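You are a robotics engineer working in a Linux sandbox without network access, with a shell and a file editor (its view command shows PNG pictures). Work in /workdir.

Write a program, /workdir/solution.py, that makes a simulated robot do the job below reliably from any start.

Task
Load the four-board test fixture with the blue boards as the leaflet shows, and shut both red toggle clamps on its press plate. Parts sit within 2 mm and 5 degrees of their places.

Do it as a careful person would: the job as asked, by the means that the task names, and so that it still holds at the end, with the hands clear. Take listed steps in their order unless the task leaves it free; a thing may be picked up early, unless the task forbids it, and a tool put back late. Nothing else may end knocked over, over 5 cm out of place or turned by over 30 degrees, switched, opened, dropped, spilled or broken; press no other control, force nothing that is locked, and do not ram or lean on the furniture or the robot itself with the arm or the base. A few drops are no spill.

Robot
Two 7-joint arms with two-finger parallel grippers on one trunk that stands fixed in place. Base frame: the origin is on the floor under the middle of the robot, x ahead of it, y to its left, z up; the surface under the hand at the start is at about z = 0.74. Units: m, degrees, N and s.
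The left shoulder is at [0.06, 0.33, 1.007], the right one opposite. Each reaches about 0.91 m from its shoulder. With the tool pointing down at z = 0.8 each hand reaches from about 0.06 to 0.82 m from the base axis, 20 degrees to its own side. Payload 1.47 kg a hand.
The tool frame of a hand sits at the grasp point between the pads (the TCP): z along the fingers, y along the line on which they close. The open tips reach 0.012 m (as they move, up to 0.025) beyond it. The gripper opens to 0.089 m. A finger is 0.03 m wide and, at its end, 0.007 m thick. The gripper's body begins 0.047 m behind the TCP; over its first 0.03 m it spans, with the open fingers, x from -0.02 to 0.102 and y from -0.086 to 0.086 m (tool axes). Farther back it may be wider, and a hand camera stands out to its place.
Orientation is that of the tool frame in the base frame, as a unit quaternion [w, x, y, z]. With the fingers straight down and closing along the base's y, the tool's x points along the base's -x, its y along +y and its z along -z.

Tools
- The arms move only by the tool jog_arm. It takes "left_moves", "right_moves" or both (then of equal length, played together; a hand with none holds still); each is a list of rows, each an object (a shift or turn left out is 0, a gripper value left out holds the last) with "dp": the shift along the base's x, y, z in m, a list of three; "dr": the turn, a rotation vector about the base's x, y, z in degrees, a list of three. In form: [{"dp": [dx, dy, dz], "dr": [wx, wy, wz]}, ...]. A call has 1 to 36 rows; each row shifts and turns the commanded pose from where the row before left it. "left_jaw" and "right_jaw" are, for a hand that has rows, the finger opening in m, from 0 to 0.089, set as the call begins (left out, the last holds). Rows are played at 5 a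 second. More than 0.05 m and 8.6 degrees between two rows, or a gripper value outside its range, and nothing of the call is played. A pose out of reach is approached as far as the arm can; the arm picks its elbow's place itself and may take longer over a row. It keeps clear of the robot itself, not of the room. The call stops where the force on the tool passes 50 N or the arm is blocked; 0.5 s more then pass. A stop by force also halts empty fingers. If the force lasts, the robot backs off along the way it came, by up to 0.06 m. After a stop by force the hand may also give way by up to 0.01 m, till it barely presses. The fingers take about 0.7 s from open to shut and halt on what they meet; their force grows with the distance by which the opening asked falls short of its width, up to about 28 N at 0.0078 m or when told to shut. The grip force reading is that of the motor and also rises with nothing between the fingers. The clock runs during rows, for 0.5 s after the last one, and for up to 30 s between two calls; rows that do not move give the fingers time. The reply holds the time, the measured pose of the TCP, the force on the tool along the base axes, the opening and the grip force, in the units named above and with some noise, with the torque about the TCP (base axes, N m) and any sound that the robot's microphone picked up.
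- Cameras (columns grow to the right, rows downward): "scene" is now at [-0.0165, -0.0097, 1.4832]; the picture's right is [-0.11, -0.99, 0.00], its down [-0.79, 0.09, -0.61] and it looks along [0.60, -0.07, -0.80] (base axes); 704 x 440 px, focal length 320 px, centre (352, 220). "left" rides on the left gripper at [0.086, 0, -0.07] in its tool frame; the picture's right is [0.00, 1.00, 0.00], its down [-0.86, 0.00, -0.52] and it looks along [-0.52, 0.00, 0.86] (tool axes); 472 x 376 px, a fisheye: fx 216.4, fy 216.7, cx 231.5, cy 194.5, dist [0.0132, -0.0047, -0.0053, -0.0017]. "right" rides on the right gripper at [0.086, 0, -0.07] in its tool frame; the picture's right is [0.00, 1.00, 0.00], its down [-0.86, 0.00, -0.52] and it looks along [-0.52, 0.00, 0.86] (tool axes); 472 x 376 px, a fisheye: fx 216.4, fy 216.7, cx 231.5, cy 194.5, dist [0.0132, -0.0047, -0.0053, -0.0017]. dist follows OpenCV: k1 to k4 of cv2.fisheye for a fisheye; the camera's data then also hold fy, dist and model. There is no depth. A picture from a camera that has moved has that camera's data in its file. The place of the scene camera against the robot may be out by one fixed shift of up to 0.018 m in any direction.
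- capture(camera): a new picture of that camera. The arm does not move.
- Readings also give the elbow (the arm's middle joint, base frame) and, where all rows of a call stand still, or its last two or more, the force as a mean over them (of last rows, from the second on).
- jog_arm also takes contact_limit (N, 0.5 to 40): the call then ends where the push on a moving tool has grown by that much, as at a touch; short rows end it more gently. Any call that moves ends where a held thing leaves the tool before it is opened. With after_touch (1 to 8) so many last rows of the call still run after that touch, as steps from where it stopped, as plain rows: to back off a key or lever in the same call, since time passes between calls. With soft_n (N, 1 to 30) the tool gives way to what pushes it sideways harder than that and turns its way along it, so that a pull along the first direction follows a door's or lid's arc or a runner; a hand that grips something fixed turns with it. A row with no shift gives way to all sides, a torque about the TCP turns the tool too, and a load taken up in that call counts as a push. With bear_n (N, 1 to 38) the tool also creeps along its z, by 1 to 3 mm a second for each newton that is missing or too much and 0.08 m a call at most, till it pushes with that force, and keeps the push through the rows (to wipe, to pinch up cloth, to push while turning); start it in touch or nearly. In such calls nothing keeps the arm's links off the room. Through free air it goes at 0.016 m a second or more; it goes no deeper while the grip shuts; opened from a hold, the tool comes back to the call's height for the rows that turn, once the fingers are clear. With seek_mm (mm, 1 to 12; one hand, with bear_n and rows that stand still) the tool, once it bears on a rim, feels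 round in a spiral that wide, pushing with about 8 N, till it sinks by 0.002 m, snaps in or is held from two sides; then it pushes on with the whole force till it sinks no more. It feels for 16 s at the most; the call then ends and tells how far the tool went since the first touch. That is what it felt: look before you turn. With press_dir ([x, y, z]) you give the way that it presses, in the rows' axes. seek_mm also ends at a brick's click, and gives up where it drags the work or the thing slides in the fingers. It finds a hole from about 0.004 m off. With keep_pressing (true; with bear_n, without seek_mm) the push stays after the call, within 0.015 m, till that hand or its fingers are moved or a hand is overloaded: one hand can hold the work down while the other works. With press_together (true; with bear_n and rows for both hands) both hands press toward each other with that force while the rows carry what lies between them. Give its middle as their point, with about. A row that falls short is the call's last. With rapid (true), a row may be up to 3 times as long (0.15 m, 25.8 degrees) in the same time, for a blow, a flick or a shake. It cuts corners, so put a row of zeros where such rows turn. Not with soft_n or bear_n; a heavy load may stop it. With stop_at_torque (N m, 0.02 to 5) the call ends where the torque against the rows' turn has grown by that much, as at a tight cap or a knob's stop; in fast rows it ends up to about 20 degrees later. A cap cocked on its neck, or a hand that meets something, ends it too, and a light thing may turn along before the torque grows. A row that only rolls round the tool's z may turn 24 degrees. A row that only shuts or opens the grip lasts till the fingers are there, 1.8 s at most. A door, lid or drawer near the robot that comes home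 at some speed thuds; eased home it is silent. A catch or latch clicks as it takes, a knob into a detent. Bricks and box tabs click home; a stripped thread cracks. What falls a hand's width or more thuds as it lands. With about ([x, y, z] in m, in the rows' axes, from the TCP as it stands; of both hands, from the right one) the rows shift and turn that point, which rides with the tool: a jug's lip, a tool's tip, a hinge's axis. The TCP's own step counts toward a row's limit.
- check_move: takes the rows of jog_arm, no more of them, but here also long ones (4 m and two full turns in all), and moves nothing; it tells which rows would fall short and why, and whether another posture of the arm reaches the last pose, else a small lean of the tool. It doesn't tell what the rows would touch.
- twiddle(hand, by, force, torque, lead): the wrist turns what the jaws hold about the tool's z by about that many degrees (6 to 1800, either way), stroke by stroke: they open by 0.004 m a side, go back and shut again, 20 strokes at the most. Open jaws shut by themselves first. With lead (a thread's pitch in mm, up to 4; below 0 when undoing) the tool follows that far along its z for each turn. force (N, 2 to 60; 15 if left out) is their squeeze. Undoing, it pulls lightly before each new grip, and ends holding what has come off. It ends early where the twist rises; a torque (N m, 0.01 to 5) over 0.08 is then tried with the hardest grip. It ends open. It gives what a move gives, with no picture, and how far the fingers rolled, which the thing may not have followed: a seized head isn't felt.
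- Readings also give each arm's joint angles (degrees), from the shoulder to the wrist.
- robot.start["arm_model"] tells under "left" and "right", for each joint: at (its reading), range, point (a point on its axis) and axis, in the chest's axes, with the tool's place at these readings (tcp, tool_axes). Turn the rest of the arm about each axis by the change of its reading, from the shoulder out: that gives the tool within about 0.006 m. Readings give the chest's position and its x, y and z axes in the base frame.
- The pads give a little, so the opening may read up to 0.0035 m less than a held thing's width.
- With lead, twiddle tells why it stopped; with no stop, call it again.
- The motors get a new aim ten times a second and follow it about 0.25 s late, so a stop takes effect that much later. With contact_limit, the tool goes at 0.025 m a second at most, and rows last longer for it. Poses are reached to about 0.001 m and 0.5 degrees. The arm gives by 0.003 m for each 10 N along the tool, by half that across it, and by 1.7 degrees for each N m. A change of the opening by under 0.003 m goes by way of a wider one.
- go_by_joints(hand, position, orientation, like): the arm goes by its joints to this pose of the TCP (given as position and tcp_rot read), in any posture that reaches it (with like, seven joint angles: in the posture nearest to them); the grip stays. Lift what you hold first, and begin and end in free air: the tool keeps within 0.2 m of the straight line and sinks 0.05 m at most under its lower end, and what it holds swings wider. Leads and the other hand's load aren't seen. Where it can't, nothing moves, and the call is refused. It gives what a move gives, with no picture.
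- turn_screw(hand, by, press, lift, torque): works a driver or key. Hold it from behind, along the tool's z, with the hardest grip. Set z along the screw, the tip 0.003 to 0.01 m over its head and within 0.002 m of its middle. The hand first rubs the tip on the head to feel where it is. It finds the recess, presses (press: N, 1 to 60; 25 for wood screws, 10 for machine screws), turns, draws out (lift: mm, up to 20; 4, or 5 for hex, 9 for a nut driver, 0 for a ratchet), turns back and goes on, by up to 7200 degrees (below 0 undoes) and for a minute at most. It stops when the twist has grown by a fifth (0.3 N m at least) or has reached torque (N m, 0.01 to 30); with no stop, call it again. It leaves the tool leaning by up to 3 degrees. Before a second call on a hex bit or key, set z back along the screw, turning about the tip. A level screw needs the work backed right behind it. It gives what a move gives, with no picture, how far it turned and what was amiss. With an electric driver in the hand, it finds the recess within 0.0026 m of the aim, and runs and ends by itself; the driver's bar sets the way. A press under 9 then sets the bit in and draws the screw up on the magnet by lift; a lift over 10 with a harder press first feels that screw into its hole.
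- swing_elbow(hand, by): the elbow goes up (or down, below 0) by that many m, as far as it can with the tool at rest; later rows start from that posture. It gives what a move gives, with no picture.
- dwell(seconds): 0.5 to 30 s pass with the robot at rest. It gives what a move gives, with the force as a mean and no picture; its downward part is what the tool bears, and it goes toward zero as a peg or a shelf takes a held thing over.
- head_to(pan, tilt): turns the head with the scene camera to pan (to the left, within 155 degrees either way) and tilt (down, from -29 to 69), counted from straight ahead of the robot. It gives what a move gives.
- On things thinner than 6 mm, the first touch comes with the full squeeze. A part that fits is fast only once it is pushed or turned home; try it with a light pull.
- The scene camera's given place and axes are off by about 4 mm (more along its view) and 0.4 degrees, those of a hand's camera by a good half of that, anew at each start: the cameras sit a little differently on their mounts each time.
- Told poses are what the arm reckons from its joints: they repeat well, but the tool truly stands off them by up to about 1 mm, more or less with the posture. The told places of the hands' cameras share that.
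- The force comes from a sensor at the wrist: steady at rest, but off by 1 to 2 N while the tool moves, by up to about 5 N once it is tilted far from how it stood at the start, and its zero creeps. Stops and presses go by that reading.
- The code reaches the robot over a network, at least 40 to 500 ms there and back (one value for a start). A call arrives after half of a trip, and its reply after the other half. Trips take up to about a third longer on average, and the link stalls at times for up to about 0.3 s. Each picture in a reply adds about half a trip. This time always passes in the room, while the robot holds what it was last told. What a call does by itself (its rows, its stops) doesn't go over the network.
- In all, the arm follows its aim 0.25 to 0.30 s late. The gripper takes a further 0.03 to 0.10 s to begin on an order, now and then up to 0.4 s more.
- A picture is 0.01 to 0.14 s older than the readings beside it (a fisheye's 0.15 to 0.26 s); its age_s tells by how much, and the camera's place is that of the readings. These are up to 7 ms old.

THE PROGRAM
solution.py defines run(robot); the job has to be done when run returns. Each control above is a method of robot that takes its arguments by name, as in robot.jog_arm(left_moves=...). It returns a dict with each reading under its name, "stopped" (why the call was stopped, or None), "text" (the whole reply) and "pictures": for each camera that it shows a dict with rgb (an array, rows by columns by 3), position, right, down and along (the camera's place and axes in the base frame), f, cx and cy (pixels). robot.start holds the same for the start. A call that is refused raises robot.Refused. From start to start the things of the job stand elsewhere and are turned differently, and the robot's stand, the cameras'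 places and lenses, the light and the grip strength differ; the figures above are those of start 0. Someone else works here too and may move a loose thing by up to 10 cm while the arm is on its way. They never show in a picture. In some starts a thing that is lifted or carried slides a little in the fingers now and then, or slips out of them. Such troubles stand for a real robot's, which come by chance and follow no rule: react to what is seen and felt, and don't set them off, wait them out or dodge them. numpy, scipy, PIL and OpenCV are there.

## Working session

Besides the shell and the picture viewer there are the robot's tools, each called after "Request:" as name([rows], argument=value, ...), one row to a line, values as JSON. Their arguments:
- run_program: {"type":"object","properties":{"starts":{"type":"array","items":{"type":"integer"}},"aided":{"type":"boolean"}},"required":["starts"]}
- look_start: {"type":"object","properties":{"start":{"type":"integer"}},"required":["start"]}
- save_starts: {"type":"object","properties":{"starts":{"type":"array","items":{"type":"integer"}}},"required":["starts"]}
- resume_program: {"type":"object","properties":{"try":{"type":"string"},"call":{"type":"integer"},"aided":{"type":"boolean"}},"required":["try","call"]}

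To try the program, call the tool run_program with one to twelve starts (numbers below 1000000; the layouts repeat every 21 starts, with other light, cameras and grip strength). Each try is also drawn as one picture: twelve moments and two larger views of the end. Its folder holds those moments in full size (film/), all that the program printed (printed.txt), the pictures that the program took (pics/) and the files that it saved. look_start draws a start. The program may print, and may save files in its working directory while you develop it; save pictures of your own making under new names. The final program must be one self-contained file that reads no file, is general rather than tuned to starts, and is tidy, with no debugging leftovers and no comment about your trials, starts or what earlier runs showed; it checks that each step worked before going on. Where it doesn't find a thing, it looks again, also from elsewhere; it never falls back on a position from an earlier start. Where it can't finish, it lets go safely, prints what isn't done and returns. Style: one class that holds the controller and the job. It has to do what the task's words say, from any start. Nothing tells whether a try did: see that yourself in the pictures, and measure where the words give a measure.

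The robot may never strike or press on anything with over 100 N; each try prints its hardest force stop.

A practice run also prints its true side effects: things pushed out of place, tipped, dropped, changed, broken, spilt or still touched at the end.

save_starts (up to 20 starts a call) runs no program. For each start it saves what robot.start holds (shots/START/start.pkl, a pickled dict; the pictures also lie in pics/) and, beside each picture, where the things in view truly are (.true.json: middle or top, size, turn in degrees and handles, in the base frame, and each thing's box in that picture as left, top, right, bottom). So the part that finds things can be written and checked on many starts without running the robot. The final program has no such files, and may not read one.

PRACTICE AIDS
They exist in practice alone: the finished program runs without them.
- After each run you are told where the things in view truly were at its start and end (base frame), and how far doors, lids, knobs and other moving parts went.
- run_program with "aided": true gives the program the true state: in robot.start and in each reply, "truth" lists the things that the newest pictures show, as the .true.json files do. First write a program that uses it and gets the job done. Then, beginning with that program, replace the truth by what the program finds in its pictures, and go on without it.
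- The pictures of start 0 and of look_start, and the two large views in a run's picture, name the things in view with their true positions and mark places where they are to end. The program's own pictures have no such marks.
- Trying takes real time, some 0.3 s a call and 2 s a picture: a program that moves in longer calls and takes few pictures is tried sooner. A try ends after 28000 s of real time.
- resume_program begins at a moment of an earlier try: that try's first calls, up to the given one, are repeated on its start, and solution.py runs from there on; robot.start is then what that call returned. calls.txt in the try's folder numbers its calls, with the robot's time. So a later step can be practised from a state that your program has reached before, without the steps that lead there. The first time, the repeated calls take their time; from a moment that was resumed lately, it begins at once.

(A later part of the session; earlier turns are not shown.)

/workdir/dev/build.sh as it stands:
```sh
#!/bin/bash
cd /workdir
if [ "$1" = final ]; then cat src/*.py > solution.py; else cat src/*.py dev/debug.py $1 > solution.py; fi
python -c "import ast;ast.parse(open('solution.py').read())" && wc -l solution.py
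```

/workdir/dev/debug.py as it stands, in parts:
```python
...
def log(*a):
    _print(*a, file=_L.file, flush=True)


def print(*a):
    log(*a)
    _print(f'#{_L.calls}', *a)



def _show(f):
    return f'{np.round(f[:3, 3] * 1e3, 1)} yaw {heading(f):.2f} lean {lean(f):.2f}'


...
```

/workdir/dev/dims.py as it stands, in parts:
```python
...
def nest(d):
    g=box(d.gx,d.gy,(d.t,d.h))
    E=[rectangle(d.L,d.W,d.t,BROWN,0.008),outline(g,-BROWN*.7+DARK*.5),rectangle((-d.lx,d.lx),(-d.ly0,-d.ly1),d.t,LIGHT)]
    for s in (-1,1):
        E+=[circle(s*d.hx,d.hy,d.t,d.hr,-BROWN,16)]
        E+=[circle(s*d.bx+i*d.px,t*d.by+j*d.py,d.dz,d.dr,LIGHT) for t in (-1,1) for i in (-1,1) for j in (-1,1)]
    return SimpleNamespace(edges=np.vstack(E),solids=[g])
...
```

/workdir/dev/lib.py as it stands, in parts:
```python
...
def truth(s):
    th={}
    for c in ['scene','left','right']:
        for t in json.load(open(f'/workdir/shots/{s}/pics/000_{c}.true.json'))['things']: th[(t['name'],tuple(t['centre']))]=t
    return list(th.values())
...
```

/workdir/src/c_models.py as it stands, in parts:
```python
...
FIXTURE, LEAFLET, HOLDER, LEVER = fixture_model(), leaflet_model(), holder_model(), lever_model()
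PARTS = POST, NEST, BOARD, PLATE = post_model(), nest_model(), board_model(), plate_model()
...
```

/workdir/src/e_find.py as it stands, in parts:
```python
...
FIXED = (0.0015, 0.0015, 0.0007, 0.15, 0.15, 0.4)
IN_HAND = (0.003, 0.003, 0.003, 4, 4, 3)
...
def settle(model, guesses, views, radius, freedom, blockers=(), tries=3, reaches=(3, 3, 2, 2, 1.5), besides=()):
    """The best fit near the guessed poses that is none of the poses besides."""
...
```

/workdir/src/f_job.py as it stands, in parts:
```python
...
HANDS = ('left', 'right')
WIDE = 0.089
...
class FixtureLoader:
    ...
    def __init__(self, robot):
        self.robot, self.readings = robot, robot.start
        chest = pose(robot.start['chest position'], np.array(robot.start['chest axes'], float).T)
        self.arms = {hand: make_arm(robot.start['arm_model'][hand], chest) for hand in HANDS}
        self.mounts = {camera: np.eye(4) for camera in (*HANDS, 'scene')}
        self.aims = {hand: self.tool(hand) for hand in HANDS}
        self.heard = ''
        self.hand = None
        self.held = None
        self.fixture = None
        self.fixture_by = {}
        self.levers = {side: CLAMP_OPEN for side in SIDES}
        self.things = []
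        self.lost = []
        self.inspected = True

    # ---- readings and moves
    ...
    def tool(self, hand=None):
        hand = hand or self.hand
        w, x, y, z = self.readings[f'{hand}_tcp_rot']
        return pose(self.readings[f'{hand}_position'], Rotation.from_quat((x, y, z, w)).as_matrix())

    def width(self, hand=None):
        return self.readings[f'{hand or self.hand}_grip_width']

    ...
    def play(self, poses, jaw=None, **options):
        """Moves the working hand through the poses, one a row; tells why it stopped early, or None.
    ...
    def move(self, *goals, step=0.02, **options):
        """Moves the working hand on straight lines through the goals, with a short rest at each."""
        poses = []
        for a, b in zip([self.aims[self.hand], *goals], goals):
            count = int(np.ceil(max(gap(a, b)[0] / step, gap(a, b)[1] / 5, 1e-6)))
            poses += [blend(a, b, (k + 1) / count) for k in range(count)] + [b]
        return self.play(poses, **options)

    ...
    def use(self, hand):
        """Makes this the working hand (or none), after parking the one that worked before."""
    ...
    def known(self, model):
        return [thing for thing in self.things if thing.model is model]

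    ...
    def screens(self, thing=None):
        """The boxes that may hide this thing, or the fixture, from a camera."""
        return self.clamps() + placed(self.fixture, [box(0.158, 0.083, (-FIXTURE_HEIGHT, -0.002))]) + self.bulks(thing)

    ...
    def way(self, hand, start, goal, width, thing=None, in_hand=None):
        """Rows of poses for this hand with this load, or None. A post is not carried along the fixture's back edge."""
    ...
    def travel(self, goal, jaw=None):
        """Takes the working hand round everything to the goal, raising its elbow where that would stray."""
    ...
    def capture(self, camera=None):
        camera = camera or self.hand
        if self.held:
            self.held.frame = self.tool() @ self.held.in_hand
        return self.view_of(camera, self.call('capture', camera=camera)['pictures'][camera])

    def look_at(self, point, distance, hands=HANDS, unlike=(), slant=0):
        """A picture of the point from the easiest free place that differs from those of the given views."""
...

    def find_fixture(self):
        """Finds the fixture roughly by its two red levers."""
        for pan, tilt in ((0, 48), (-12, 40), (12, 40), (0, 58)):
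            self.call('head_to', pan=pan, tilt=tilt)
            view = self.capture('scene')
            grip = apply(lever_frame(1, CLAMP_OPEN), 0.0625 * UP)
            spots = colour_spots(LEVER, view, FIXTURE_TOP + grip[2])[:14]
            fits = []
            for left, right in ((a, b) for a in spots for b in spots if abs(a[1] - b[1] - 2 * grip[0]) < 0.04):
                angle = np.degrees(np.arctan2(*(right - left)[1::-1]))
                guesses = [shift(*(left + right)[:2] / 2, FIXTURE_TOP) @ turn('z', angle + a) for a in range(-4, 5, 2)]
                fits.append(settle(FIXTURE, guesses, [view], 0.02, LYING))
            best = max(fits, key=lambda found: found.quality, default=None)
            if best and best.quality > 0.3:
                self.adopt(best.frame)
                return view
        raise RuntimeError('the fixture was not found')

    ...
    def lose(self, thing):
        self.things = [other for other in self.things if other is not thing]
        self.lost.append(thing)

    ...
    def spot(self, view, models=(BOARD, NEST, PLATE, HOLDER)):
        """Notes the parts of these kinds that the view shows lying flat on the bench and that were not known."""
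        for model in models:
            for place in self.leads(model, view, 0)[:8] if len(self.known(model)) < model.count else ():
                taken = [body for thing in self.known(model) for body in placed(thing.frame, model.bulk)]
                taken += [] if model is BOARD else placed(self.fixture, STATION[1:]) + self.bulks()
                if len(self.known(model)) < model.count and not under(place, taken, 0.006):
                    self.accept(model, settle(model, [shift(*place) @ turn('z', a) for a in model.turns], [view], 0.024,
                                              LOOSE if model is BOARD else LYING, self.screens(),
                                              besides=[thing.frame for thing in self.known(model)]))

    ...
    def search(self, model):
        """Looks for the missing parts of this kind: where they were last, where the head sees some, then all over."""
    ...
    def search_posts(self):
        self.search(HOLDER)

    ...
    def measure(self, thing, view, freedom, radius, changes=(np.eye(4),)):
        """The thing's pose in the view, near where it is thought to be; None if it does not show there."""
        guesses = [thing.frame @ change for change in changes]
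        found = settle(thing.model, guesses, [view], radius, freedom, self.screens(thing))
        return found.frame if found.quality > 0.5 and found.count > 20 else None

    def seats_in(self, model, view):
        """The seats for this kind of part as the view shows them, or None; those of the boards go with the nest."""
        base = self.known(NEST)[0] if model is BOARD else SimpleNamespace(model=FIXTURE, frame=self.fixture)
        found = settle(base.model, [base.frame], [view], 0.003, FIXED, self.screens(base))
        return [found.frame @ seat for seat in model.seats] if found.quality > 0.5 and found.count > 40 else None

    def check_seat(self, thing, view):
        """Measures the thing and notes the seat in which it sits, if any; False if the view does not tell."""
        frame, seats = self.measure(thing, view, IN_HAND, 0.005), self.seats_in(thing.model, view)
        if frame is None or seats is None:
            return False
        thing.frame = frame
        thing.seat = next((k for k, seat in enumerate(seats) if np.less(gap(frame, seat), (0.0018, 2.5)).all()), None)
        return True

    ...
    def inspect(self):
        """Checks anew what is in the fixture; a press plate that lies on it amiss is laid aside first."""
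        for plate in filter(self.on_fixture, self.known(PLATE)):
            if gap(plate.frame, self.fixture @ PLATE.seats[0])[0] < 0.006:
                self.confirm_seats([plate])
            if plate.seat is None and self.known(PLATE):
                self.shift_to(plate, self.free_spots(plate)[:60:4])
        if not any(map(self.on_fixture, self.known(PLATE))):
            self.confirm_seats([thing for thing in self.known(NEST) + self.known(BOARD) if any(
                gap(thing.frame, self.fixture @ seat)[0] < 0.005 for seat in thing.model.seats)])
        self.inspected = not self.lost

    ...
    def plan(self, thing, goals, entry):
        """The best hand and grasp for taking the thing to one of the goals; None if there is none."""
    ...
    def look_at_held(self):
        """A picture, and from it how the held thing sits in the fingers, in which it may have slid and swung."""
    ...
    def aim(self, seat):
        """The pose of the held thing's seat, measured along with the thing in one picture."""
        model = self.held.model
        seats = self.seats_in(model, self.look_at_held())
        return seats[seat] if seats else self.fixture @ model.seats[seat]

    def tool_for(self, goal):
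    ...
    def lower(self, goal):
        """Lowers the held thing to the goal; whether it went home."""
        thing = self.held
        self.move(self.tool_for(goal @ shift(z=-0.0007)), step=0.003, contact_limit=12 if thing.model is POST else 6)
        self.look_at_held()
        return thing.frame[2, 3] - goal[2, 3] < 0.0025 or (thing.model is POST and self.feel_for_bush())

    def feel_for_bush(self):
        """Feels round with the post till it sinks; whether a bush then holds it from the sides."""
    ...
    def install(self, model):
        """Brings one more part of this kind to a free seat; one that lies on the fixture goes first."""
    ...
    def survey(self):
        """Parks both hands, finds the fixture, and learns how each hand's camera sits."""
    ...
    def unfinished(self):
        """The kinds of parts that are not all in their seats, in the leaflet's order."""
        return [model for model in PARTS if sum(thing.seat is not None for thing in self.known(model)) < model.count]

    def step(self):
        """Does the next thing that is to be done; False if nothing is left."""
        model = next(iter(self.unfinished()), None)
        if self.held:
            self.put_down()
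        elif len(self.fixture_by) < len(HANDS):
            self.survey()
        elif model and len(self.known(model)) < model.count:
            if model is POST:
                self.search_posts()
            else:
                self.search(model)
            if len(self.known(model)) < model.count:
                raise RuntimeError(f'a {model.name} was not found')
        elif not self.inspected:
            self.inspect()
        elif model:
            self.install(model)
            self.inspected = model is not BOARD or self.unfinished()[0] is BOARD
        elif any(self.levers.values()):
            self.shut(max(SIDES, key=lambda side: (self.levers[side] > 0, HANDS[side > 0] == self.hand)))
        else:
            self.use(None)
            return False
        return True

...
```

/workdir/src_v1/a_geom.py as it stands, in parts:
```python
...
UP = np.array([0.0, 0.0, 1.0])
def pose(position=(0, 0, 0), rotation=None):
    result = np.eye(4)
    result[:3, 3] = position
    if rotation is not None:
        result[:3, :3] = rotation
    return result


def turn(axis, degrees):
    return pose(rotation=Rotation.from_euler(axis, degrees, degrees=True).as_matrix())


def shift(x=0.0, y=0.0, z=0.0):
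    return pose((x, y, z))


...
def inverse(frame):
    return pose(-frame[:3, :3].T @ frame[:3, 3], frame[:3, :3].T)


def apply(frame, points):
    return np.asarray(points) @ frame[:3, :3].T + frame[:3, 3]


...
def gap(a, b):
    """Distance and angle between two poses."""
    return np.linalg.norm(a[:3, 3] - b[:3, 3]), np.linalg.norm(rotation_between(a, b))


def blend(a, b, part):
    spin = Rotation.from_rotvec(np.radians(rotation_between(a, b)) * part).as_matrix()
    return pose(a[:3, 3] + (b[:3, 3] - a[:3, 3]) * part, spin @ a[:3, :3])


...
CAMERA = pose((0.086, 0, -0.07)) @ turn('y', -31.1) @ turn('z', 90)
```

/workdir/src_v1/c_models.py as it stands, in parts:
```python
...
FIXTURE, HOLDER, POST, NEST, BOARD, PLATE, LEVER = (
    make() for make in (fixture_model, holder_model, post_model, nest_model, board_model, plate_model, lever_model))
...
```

View /workdir/pics/m.png

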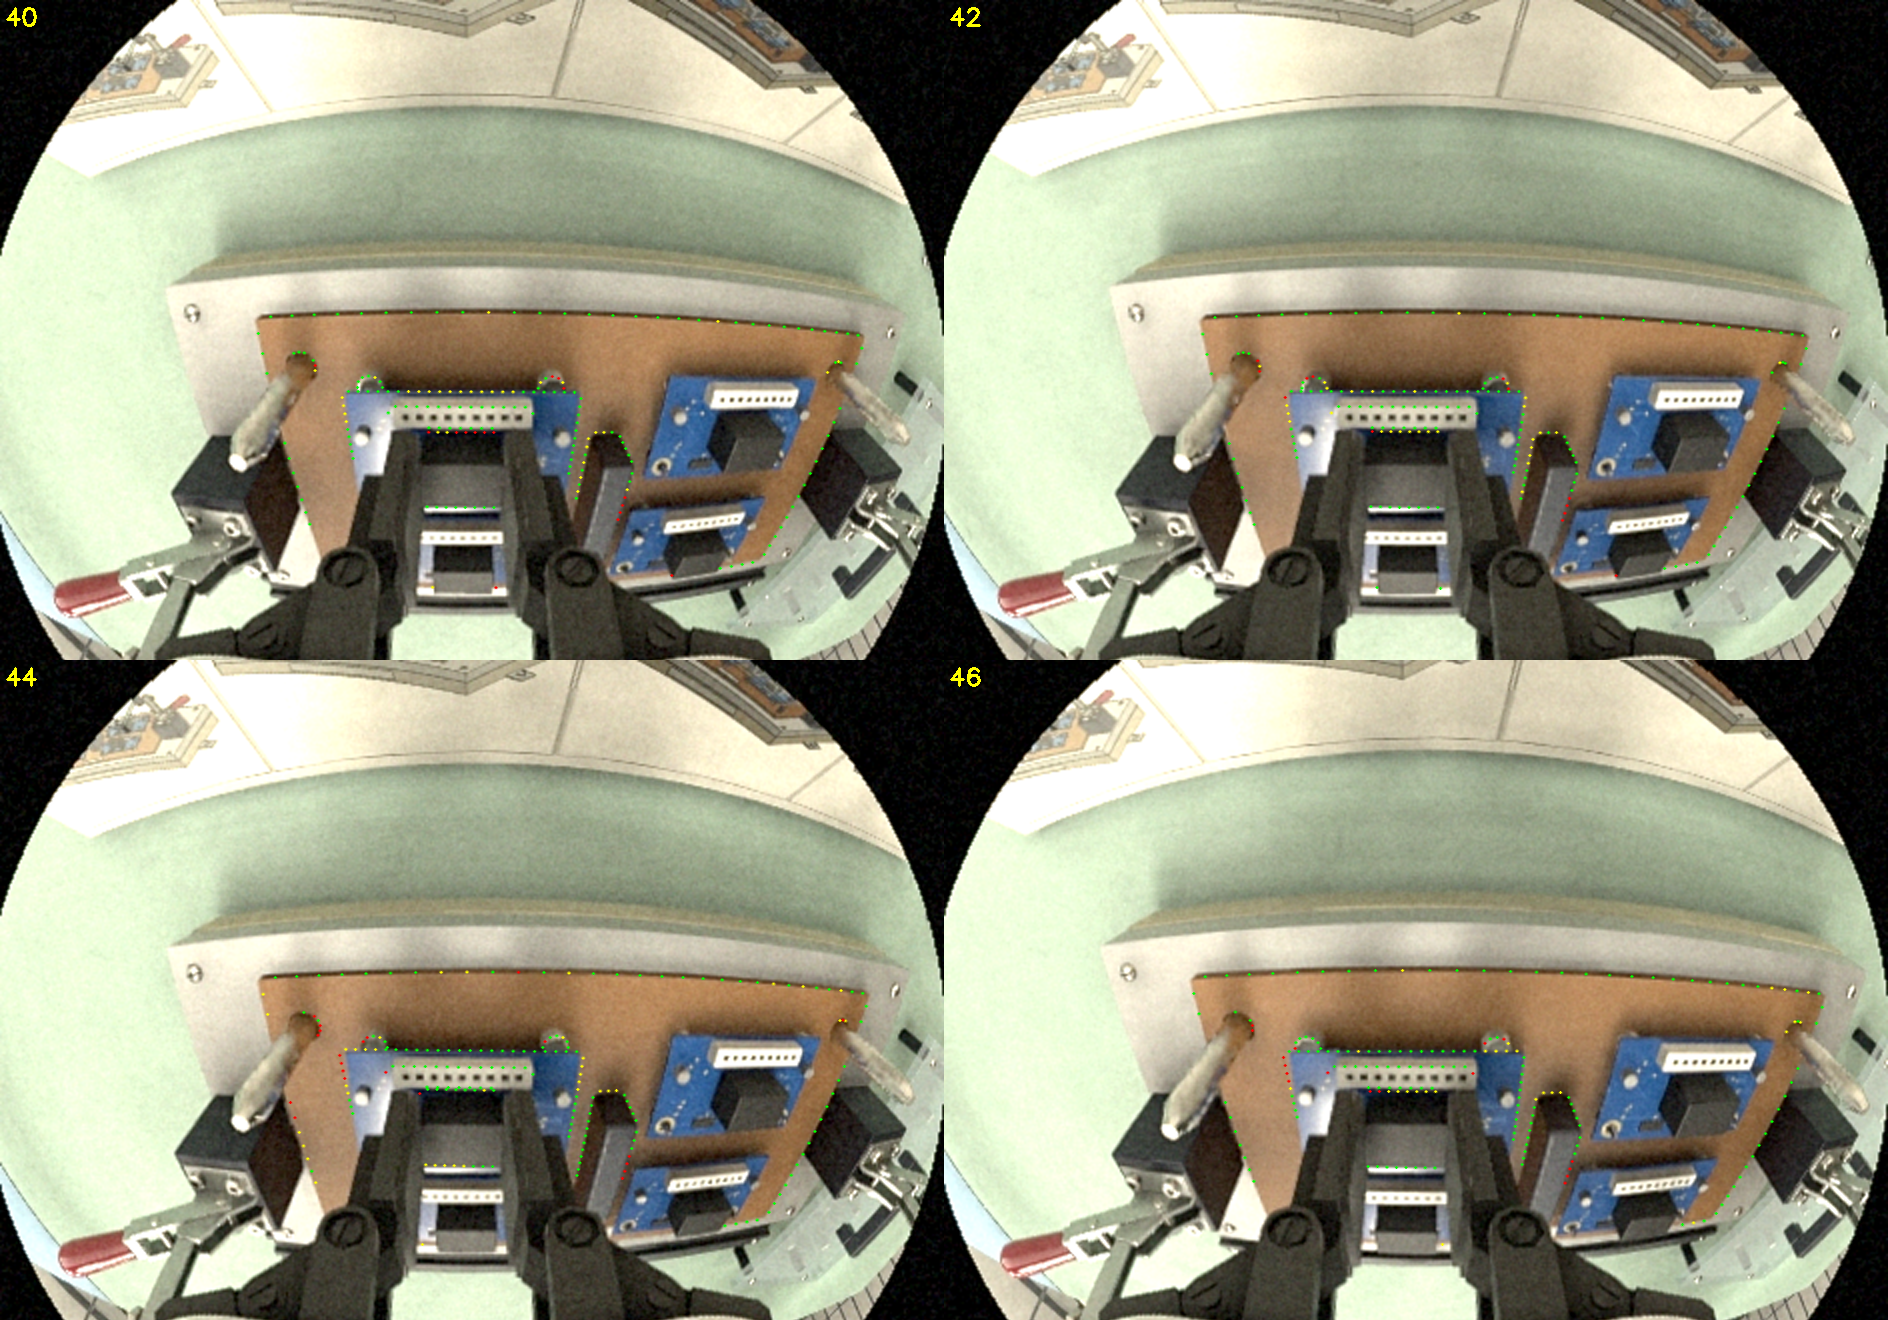

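```bash
cd /workdir && python - <<'EOF'
import re
p='src/f_job.py'; s=open(p).read()
def rep(a,b):
    global s
    assert s.count(a)==1,(s.count(a),a)
    s=s.replace(a,b)
rep('''        """The seats for this kind of part as the view shows them, or None; those of the boards go with the nest."""
        base = self.known(NEST)[0] if model is BOARD else SimpleNamespace(model=FIXTURE, frame=self.fixture)
        found = settle(base.model, [base.frame], [view], 0.003, FIXED, self.screens(base))
        return [found.frame @ seat for seat in model.seats] if found.quality > 0.5 and found.count > 40 else None
''','''        """The seats for this kind of part as the view shows them, else as last seen; the boards' go with the nest."""
        base = self.known(NEST)[0] if model is BOARD else SimpleNamespace(model=FIXTURE, frame=self.fixture)
        found = settle(base.model, [base.frame], [view], 0.003, FIXED, self.screens(base))
        return [(found if found.quality > 0.5 and found.count > 40 else base).frame @ seat for seat in model.seats]
''')
rep('''        frame, seats = self.measure(thing, view, IN_HAND, 0.005), self.seats_in(thing.model, view)
        if frame is None or seats is None:
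            return False
        thing.frame = frame
        thing.seat = next((k for k, seat in enumerate(seats) if np.less(gap(frame, seat), (0.0018, 2.5)).all()), None)
''','''        frame = self.measure(thing, view, IN_HAND, 0.005)
        if frame is None:
            return False
        fits = [np.less(gap(frame, seat), (0.0018, 2.5)).all() for seat in self.seats_in(thing.model, view)]
        thing.frame, thing.seat = frame, fits.index(True) if any(fits) else None
''')
rep('''        model = self.held.model
        seats = self.seats_in(model, self.look_at_held())
        return seats[seat] if seats else self.fixture @ model.seats[seat]
''','''        return self.seats_in(self.held.model, self.look_at_held())[seat]
''')
rep('''        if not any(map(self.on_fixture, self.known(PLATE))):
            self.confirm_seats''','''        if not self.lost and not any(map(self.on_fixture, self.known(PLATE))):
            self.confirm_seats''')
rep('''        model = next(iter(self.unfinished()), None)
        if self.held:''','''        model = next(iter(self.unfinished()), None)
        missing = next((model for model in PARTS if len(self.known(model)) < model.count), None)
        if self.held:''')
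rep('''        elif model and len(self.known(model)) < model.count:
            if model is POST:
                self.search_posts()
            else:
                self.search(model)
            if len(self.known(model)) < model.count:
                raise RuntimeError(f'a {model.name} was not found')
''','''        elif missing:
            if missing is POST:
                self.search_posts()
            else:
                self.search(missing)
            if len(self.known(missing)) < missing.count:
                raise RuntimeError(f'a {missing.name} was not found')
''')
rep('''        return thing.frame[2, 3] - goal[2, 3] < 0.0025 or (thing.model is POST and self.feel_for_bush())''',
'''        short = thing.frame[2, 3] - goal[2, 3]
        return short < (0.0045 if thing.model is BOARD else 0.0025) or (thing.model is POST and self.feel_for_bush())''')
open(p,'w').write(s)
EOF
cat dev/drops.py; cat dev/inj1.py | head -80; cat dev/cam.py | head -40
```

```text
exec(open('dev/lib.py').read())
import re
def drops():
    out=[]
    for f in sorted(glob.glob('runs/010*/log.txt')):
        run=f.split('/')[1]; cur=None
        for line in open(f):
            if line.startswith('DROP'):
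                m=re.match(r'DROP (.*) \[(.*)\] yaw',line); cur=dict(run=run,name=m.group(1),at=np.array(m.group(2).split(),float)/1e3,views=[])
            m=re.search(r'picture v(\d+) (\w+)',line)
            if m and cur: cur['views'].append(int(m.group(1)))
            if line.startswith('TRUTH') and cur:
                out.append(cur); cur=None
    return out
if __name__=='__main__':
    D=[d for d in drops() if d['name']=='guide post']
    ims=[]
    for d in D:
        for n in d['views'][:1]:
            v=rv(d['run'],n); im=cv2.resize(np.asarray(v.raw)[20:270,90:390],None,fx=1.3,fy=1.3,interpolation=cv2.INTER_CUBIC); cv2.putText(im,f"{d['run'][9:]}:{n}",(5,20),0,.6,(255,255,0),2); ims.append(im)
    print(len(ims)); save(ims[:16],4)


import zlib as _zl
class Drops(Debug):
    def place(self, thing, plan, seat):
        model = thing.model
        if model is NEST and self.rng.random() < 2:
            if not self.drop_nest:
                return super().place(thing, plan, seat)
        if model is POST and self.real_posts:
            return super().place(thing, plan, seat)
        goal = plan.before @ plan.in_hand @ inverse(thing.in_hand)
        body = gripper(self.width(), placed(thing.in_hand, model.bulk))
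        rows = route(self.arms[self.hand], self.tool(), goal, body, self.room(self.hand), self.fixture[2, 3] + CRUISE) or [self.tool()]
        if model in (NEST, PLATE):
            end = self.tool_for(self.fixture @ model.seats[seat] @ shift(*model.entry[1]))
            rows += [blend(goal, end, k / 8) for k in range(1, 9)]
        length = np.cumsum([gap(a, b)[0] for a, b in zip([self.tool()] + rows, rows)])
        low = 0.6 if model in (NEST, PLATE) else 0.15
        n = int(np.searchsorted(length, self.rng.uniform(low, 1) * length[-1])) + 1
        self.play(rows[:n])
        frame = self.tool() @ thing.in_hand
        self.held = None
        self.play([self.aims[self.hand]] * 6, thing.grasp.width + 0.004)
        log('DROP', model.name, _show(frame))
        thing.frame, thing.seat = shift(z=-1), seat
        self.move(shift(z=0.04) @ self.tool())
        first = self.look_at(np.r_[frame[:2, 3], 0.76], 0.26, [self.hand])
        if model is POST:
            self.look_at(np.r_[frame[:2, 3], 0.76], 0.3, [self.hand], [first])
            self.use(None)
            self.capture('scene')
        log('TRUTH', [(t['name'], t['centre'], t['yaw'], t['tilt']) for t in self.readings.get('truth', []) if model.name in t['name']])
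        if model is NEST:
            raise SystemExit

    def run(self):
        self.rng = np.random.default_rng(_zl.crc32(np.ascontiguousarray(self.robot.start['pictures']['scene']['rgb']).tobytes()))
        self.real_posts = self.rng.random() < 0.3
        self.drop_nest = self.real_posts and self.rng.random() < 0.5
        self.survey()
        try:
            for model in (POST, NEST, BOARD, PLATE):
                self.load(model)
        except (SystemExit, RuntimeError) as e:
            print(e)
        self.use(None)
        self.capture('scene')
        log('TRUTH', [(t['name'], t['centre'], t['yaw'], t['tilt']) for t in self.readings.get('truth', []) if 'clamp' not in t['name']])


Debug = Drops
import numpy as np, pickle, cv2
from PIL import Image
def load(f): return pickle.load(open(f,'rb'))
def axes(p):
    R=np.array([p['right'],p['down'],p['along']],float).T
    u,_,v=np.linalg.svd(R); return u@v
def proj(p,X):
    c=(np.asarray(X,float)-np.array(p['position']))@axes(p)
    if 'dist' not in p:
        return np.stack([p['cx']+p['f']*c[...,0]/c[...,2],p['cy']+p['f']*c[...,1]/c[...,2]],-1)
    r=np.hypot(c[...,0],c[...,1])+1e-12; t=np.arctan2(r,c[...,2]); k=p['dist']; t2=t*t
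    d=t*(1+t2*(k[0]+t2*(k[1]+t2*(k[2]+t2*k[3]))))/r
    return np.stack([p['cx']+p['f']*d*c[...,0],p['cy']+p['fy']*d*c[...,1]],-1)
def ray(p,uv):
    uv=np.asarray(uv,float)
    x=(uv[...,0]-p['cx'])/p['f']; y=(uv[...,1]-p['cy'])/p.get('fy',p['f'])
    if 'dist' not in p: d=np.stack([x,y,np.ones_like(x)],-1)
    else:
        td=np.hypot(x,y)+1e-12; t=td.copy(); k=p['dist']
        for _ in range(10):
            t2=t*t; t=td/(1+t2*(k[0]+t2*(k[1]+t2*(k[2]+t2*k[3]))))
        d=np.stack([np.sin(t)*x/td,np.sin(t)*y/td,np.cos(t)],-1)
    d=d@axes(p).T
    return d/np.linalg.norm(d,axis=-1,keepdims=True)
def onz(p,uv,z):
    d=ray(p,uv); o=np.array(p['position']); return o+d*((z-o[2])/d[...,2])[...,None]
def rect(p,o,ex,ey,w,h,res):
    """plane picture: column along ex, row along -ey, centred on o"""
    nx,ny=int(round(w/res)),int(round(h/res))
    a=(np.arange(nx)-(nx-1)/2)*res; b=-(np.arange(ny)-(ny-1)/2)*res
    X=np.array(o)+a[None,:,None]*np.array(ex)+b[:,None,None]*np.array(ey)
    uv=proj(p,X).astype(np.float32)
    return cv2.remap(np.ascontiguousarray(p['rgb']),uv[...,0],uv[...,1],cv2.INTER_CUBIC)
def tri(ps,uvs):
    A=np.zeros((3,3));b=np.zeros(3)
    for p,uv in zip(ps,uvs):
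        d=ray(p,uv);M=np.eye(3)-np.outer(d,d);A+=M;b+=M@np.array(p['position'])
    return np.linalg.solve(A,b)
def save(ims,cols=2,f='/workdir/pics/m.png'):
    w=max(i.shape[1] for i in ims);h=max(i.shape[0] for i in ims);cols=min(cols,len(ims))
```

```bash
cd /workdir && grep -h "TRUTH" runs/010*/log.txt | grep post | grep -v board | cut -c1-200 | head -16; python - <<'EOF'
exec(open('dev/lib.py').read())
print([t for t in truth(0) if 'post' in t['name']][:1])
EOF
python dev/drops.py
```

```text
TRUTH [('guide post', [0.761, -0.174, 0.781], 89.0, 7), ('guide post', [0.716, -0.074, 0.745], 90.0, 90)]
TRUTH [('guide post', [0.69, -0.056, 0.8], 99.0, 0), ('guide post', [0.758, -0.275, 0.78], 90.0, 0)]
TRUTH [('guide post', [0.69, -0.056, 0.8], 99.0, 0), ('guide post', [0.736, -0.162, 0.745], -14.0, 90)]
TRUTH [('guide post', [0.758, -0.275, 0.78], 90.0, 0), ('guide post', [0.735, -0.251, 0.776], 69.0, 0)]
TRUTH [('guide post', [0.78, -0.217, 0.745], 77.0, 90), ('guide post', [0.735, -0.251, 0.776], 69.0, 0)]
TRUTH [('guide post', [0.758, -0.325, 0.78], 90.0, 0), ('guide post', [0.73, -0.28, 0.776], 55.0, 0)]
TRUTH [('guide post', [0.719, -0.103, 0.818], 111.0, 0), ('guide post', [0.73, -0.28, 0.776], 55.0, 0)]
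TRUTH [('guide post', [0.808, -0.225, 0.78], 90.0, 0), ('guide post', [0.78, -0.181, 0.776], 95.0, 0)]
TRUTH [('guide post', [0.779, -0.056, 0.745], -1.0, 90), ('guide post', [0.78, -0.181, 0.776], 95.0, 0)]
TRUTH [('guide post', [0.808, -0.275, 0.78], 90.0, 0), ('guide post', [0.749, -0.137, 0.818], 103.0, 0)]
TRUTH [('guide post', [0.734, 0.005, 0.787], 148.0, 90), ('guide post', [0.749, -0.137, 0.818], 103.0, 0)]
TRUTH [('guide post', [0.758, -0.325, 0.78], 90.0, 0), ('guide post', [0.732, -0.28, 0.776], 48.0, 0)]
TRUTH [('guide post', [0.701, -0.014, 0.818], 126.0, 0), ('guide post', [0.732, -0.28, 0.776], 48.0, 0)]
TRUTH [('guide post', [0.786, -0.269, 0.776], 94.0, 0), ('guide post', [0.808, -0.375, 0.78], 90.0, 0)]
TRUTH [('guide post', [0.786, -0.269, 0.776], 94.0, 0), ('guide post', [0.812, -0.124, 0.745], 0.0, 90)]
TRUTH [('guide post', [0.752, -0.234, 0.818], 101.0, 0), ('guide post', [0.808, -0.425, 0.78], 90.0, 0)]
[{'name': 'guide post', 'centre': [0.758, -0.325, 0.78], 'size': [0.01, 0.01, 0.073], 'yaw': 90.0, 'tilt': 0, 'foot_top_z': [0.744, 0.817], 'box': [179, 257, 187, 273]}]
17
```

View /workdir/pics/m.png

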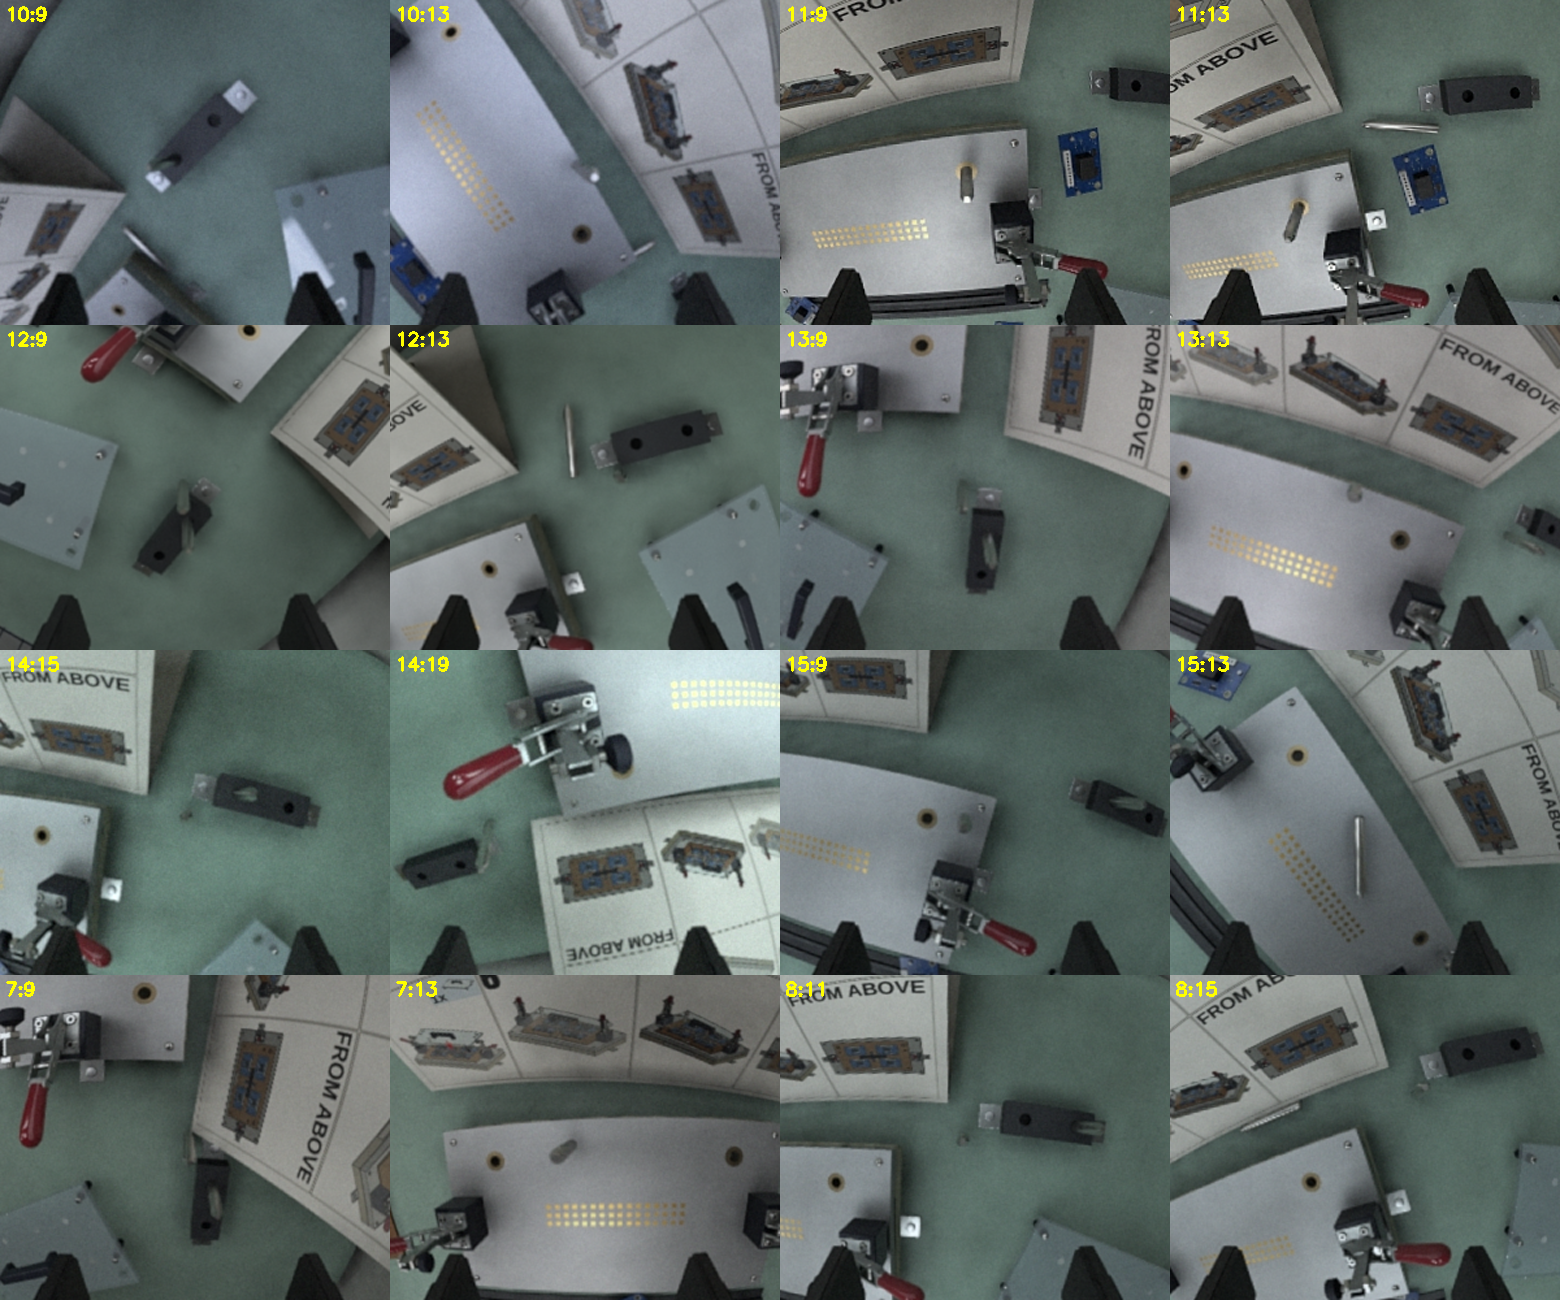

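```bash
cd /workdir && python - <<'EOF'
p='src/f_job.py'; s=open(p).read()
def rep(a,b):
    global s
    assert s.count(a)==1,(s.count(a),a)
    s=s.replace(a,b)
rep('''        self.lost = []
        self.inspected''','''        self.lost = []
        self.references = []
        self.inspected''')
rep('''                for model in models:
                    self.search(model)
''','''                for model in models:
                    self.search(model)
                if HOLDER in models and self.known(HOLDER):
                    middle = blend(self.known(HOLDER)[0].frame, self.fixture @ POST.seats[1], 0.35)[:3, 3]
                    self.references = self.look_round(middle, 0.24, [hand]) + views
''')
rep('''    def find_fixture(self):''','''    def look_round(self, point, distance, hands=HANDS):
        """Up to three slanted pictures of the point, from different sides."""
        views = []
        for _ in range(3):
            views += filter(None, [self.look_at(point, distance, hands, views, slant=40)])
        return views

    def find_fixture(self):''')
open(p,'w').write(s)
EOF
cat > dev/inj2.py <<'EOF'


import zlib as _zl
class Drops(Debug):
    def place(self, plan, seat):
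        thing = plan.thing
        goal = plan.before @ plan.in_hand @ inverse(thing.in_hand)
        rows = self.way(self.hand, self.aims[self.hand], goal, self.width(), thing, thing.in_hand)
        n = int(self.rng.uniform(0, 1) ** 1.3 * len(rows)) + 1
        self.play(rows[:n])
        if self.rng.random() < 0.6:
            a = self.rng.uniform(0, 360)
            t = self.aims[self.hand]
            self.move(shift(*t[:3, 3]) @ turn('z', a) @ turn('x', self.rng.uniform(5, 14)) @ turn('z', -a) @ pose(rotation=t[:3, :3]))
        frame = self.tool() @ thing.in_hand
        self.held = None
        self.play([self.aims[self.hand]] * 6, thing.grasp.width + 0.006)
        log('DROP', _show(frame))
        self.move(shift(z=0.04) @ self.tool())
        self.lose(thing)
        after = []
        for ref in self.references:
            try:
                self.use('right')
                self.travel(ref.told @ inverse(CAMERA), WIDE)
                after.append((ref.n, self.capture().n))
            except RuntimeError as e:
                print(e)
        self.use(None)
        head = self.capture('scene')
        for t in self.readings.get('truth', []):
            pass
        posts = [t for t in self.seen if 'guide post' in t['name']]
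        others = [apply(p.frame, 0.0365 * UP) for p in self.known(POST)]
        posts.sort(key=lambda t: -min([np.linalg.norm(np.array(t['centre']) - o) for o in others] + [1]))
        t = posts[0]
        c = np.array(t['centre'])
        if min([np.linalg.norm(c - o) for o in others] + [1]) < 0.004:
            c = apply(frame, 0 * UP) * (1, 1, 0) + (0, 0, 0.75)
            t = None
        close = [v.n for v in self.look_round(c, 0.16)]
        log('TRUTH', t and (t['centre'], t['yaw'], t['tilt']))
        self.cases.append(dict(drop=frame, after=after, head=head.n, close=close, truth=t, posts=[t for t in self.seen if 'guide post' in t['name']]))
        _pk.dump(self.cases, open('cases.pkl', 'wb'))
        thing.frame = shift(*c - 0.0365 * UP) if not t or t['tilt'] < 45 else shift(*c) @ turn('z', t['yaw']) @ turn('y', 90) @ shift(z=-0.0365)
        thing.seat = seat
        self.things.append(thing)
        self.lost = []
        self.seen = []

    def call(self, control, **a):
        reply = super().call(control, **a)
        if control == 'capture':
            self.seen = self.seen + reply.get('truth', [])
        if control == 'jog_arm' and self.held:
            self.seen = []
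        return reply

    def run(self):
        self.rng = np.random.default_rng(_zl.crc32(np.ascontiguousarray(self.robot.start['pictures']['scene']['rgb']).tobytes()))
        self.cases, self.seen = [], []
        self.survey()
        for _ in range(2):
            try:
                self.install(POST)
            except RuntimeError as e:
                print(e)
                break


Debug = Drops
EOF
dev/build.sh dev/inj2.py
```

```text
1753 solution.py
```

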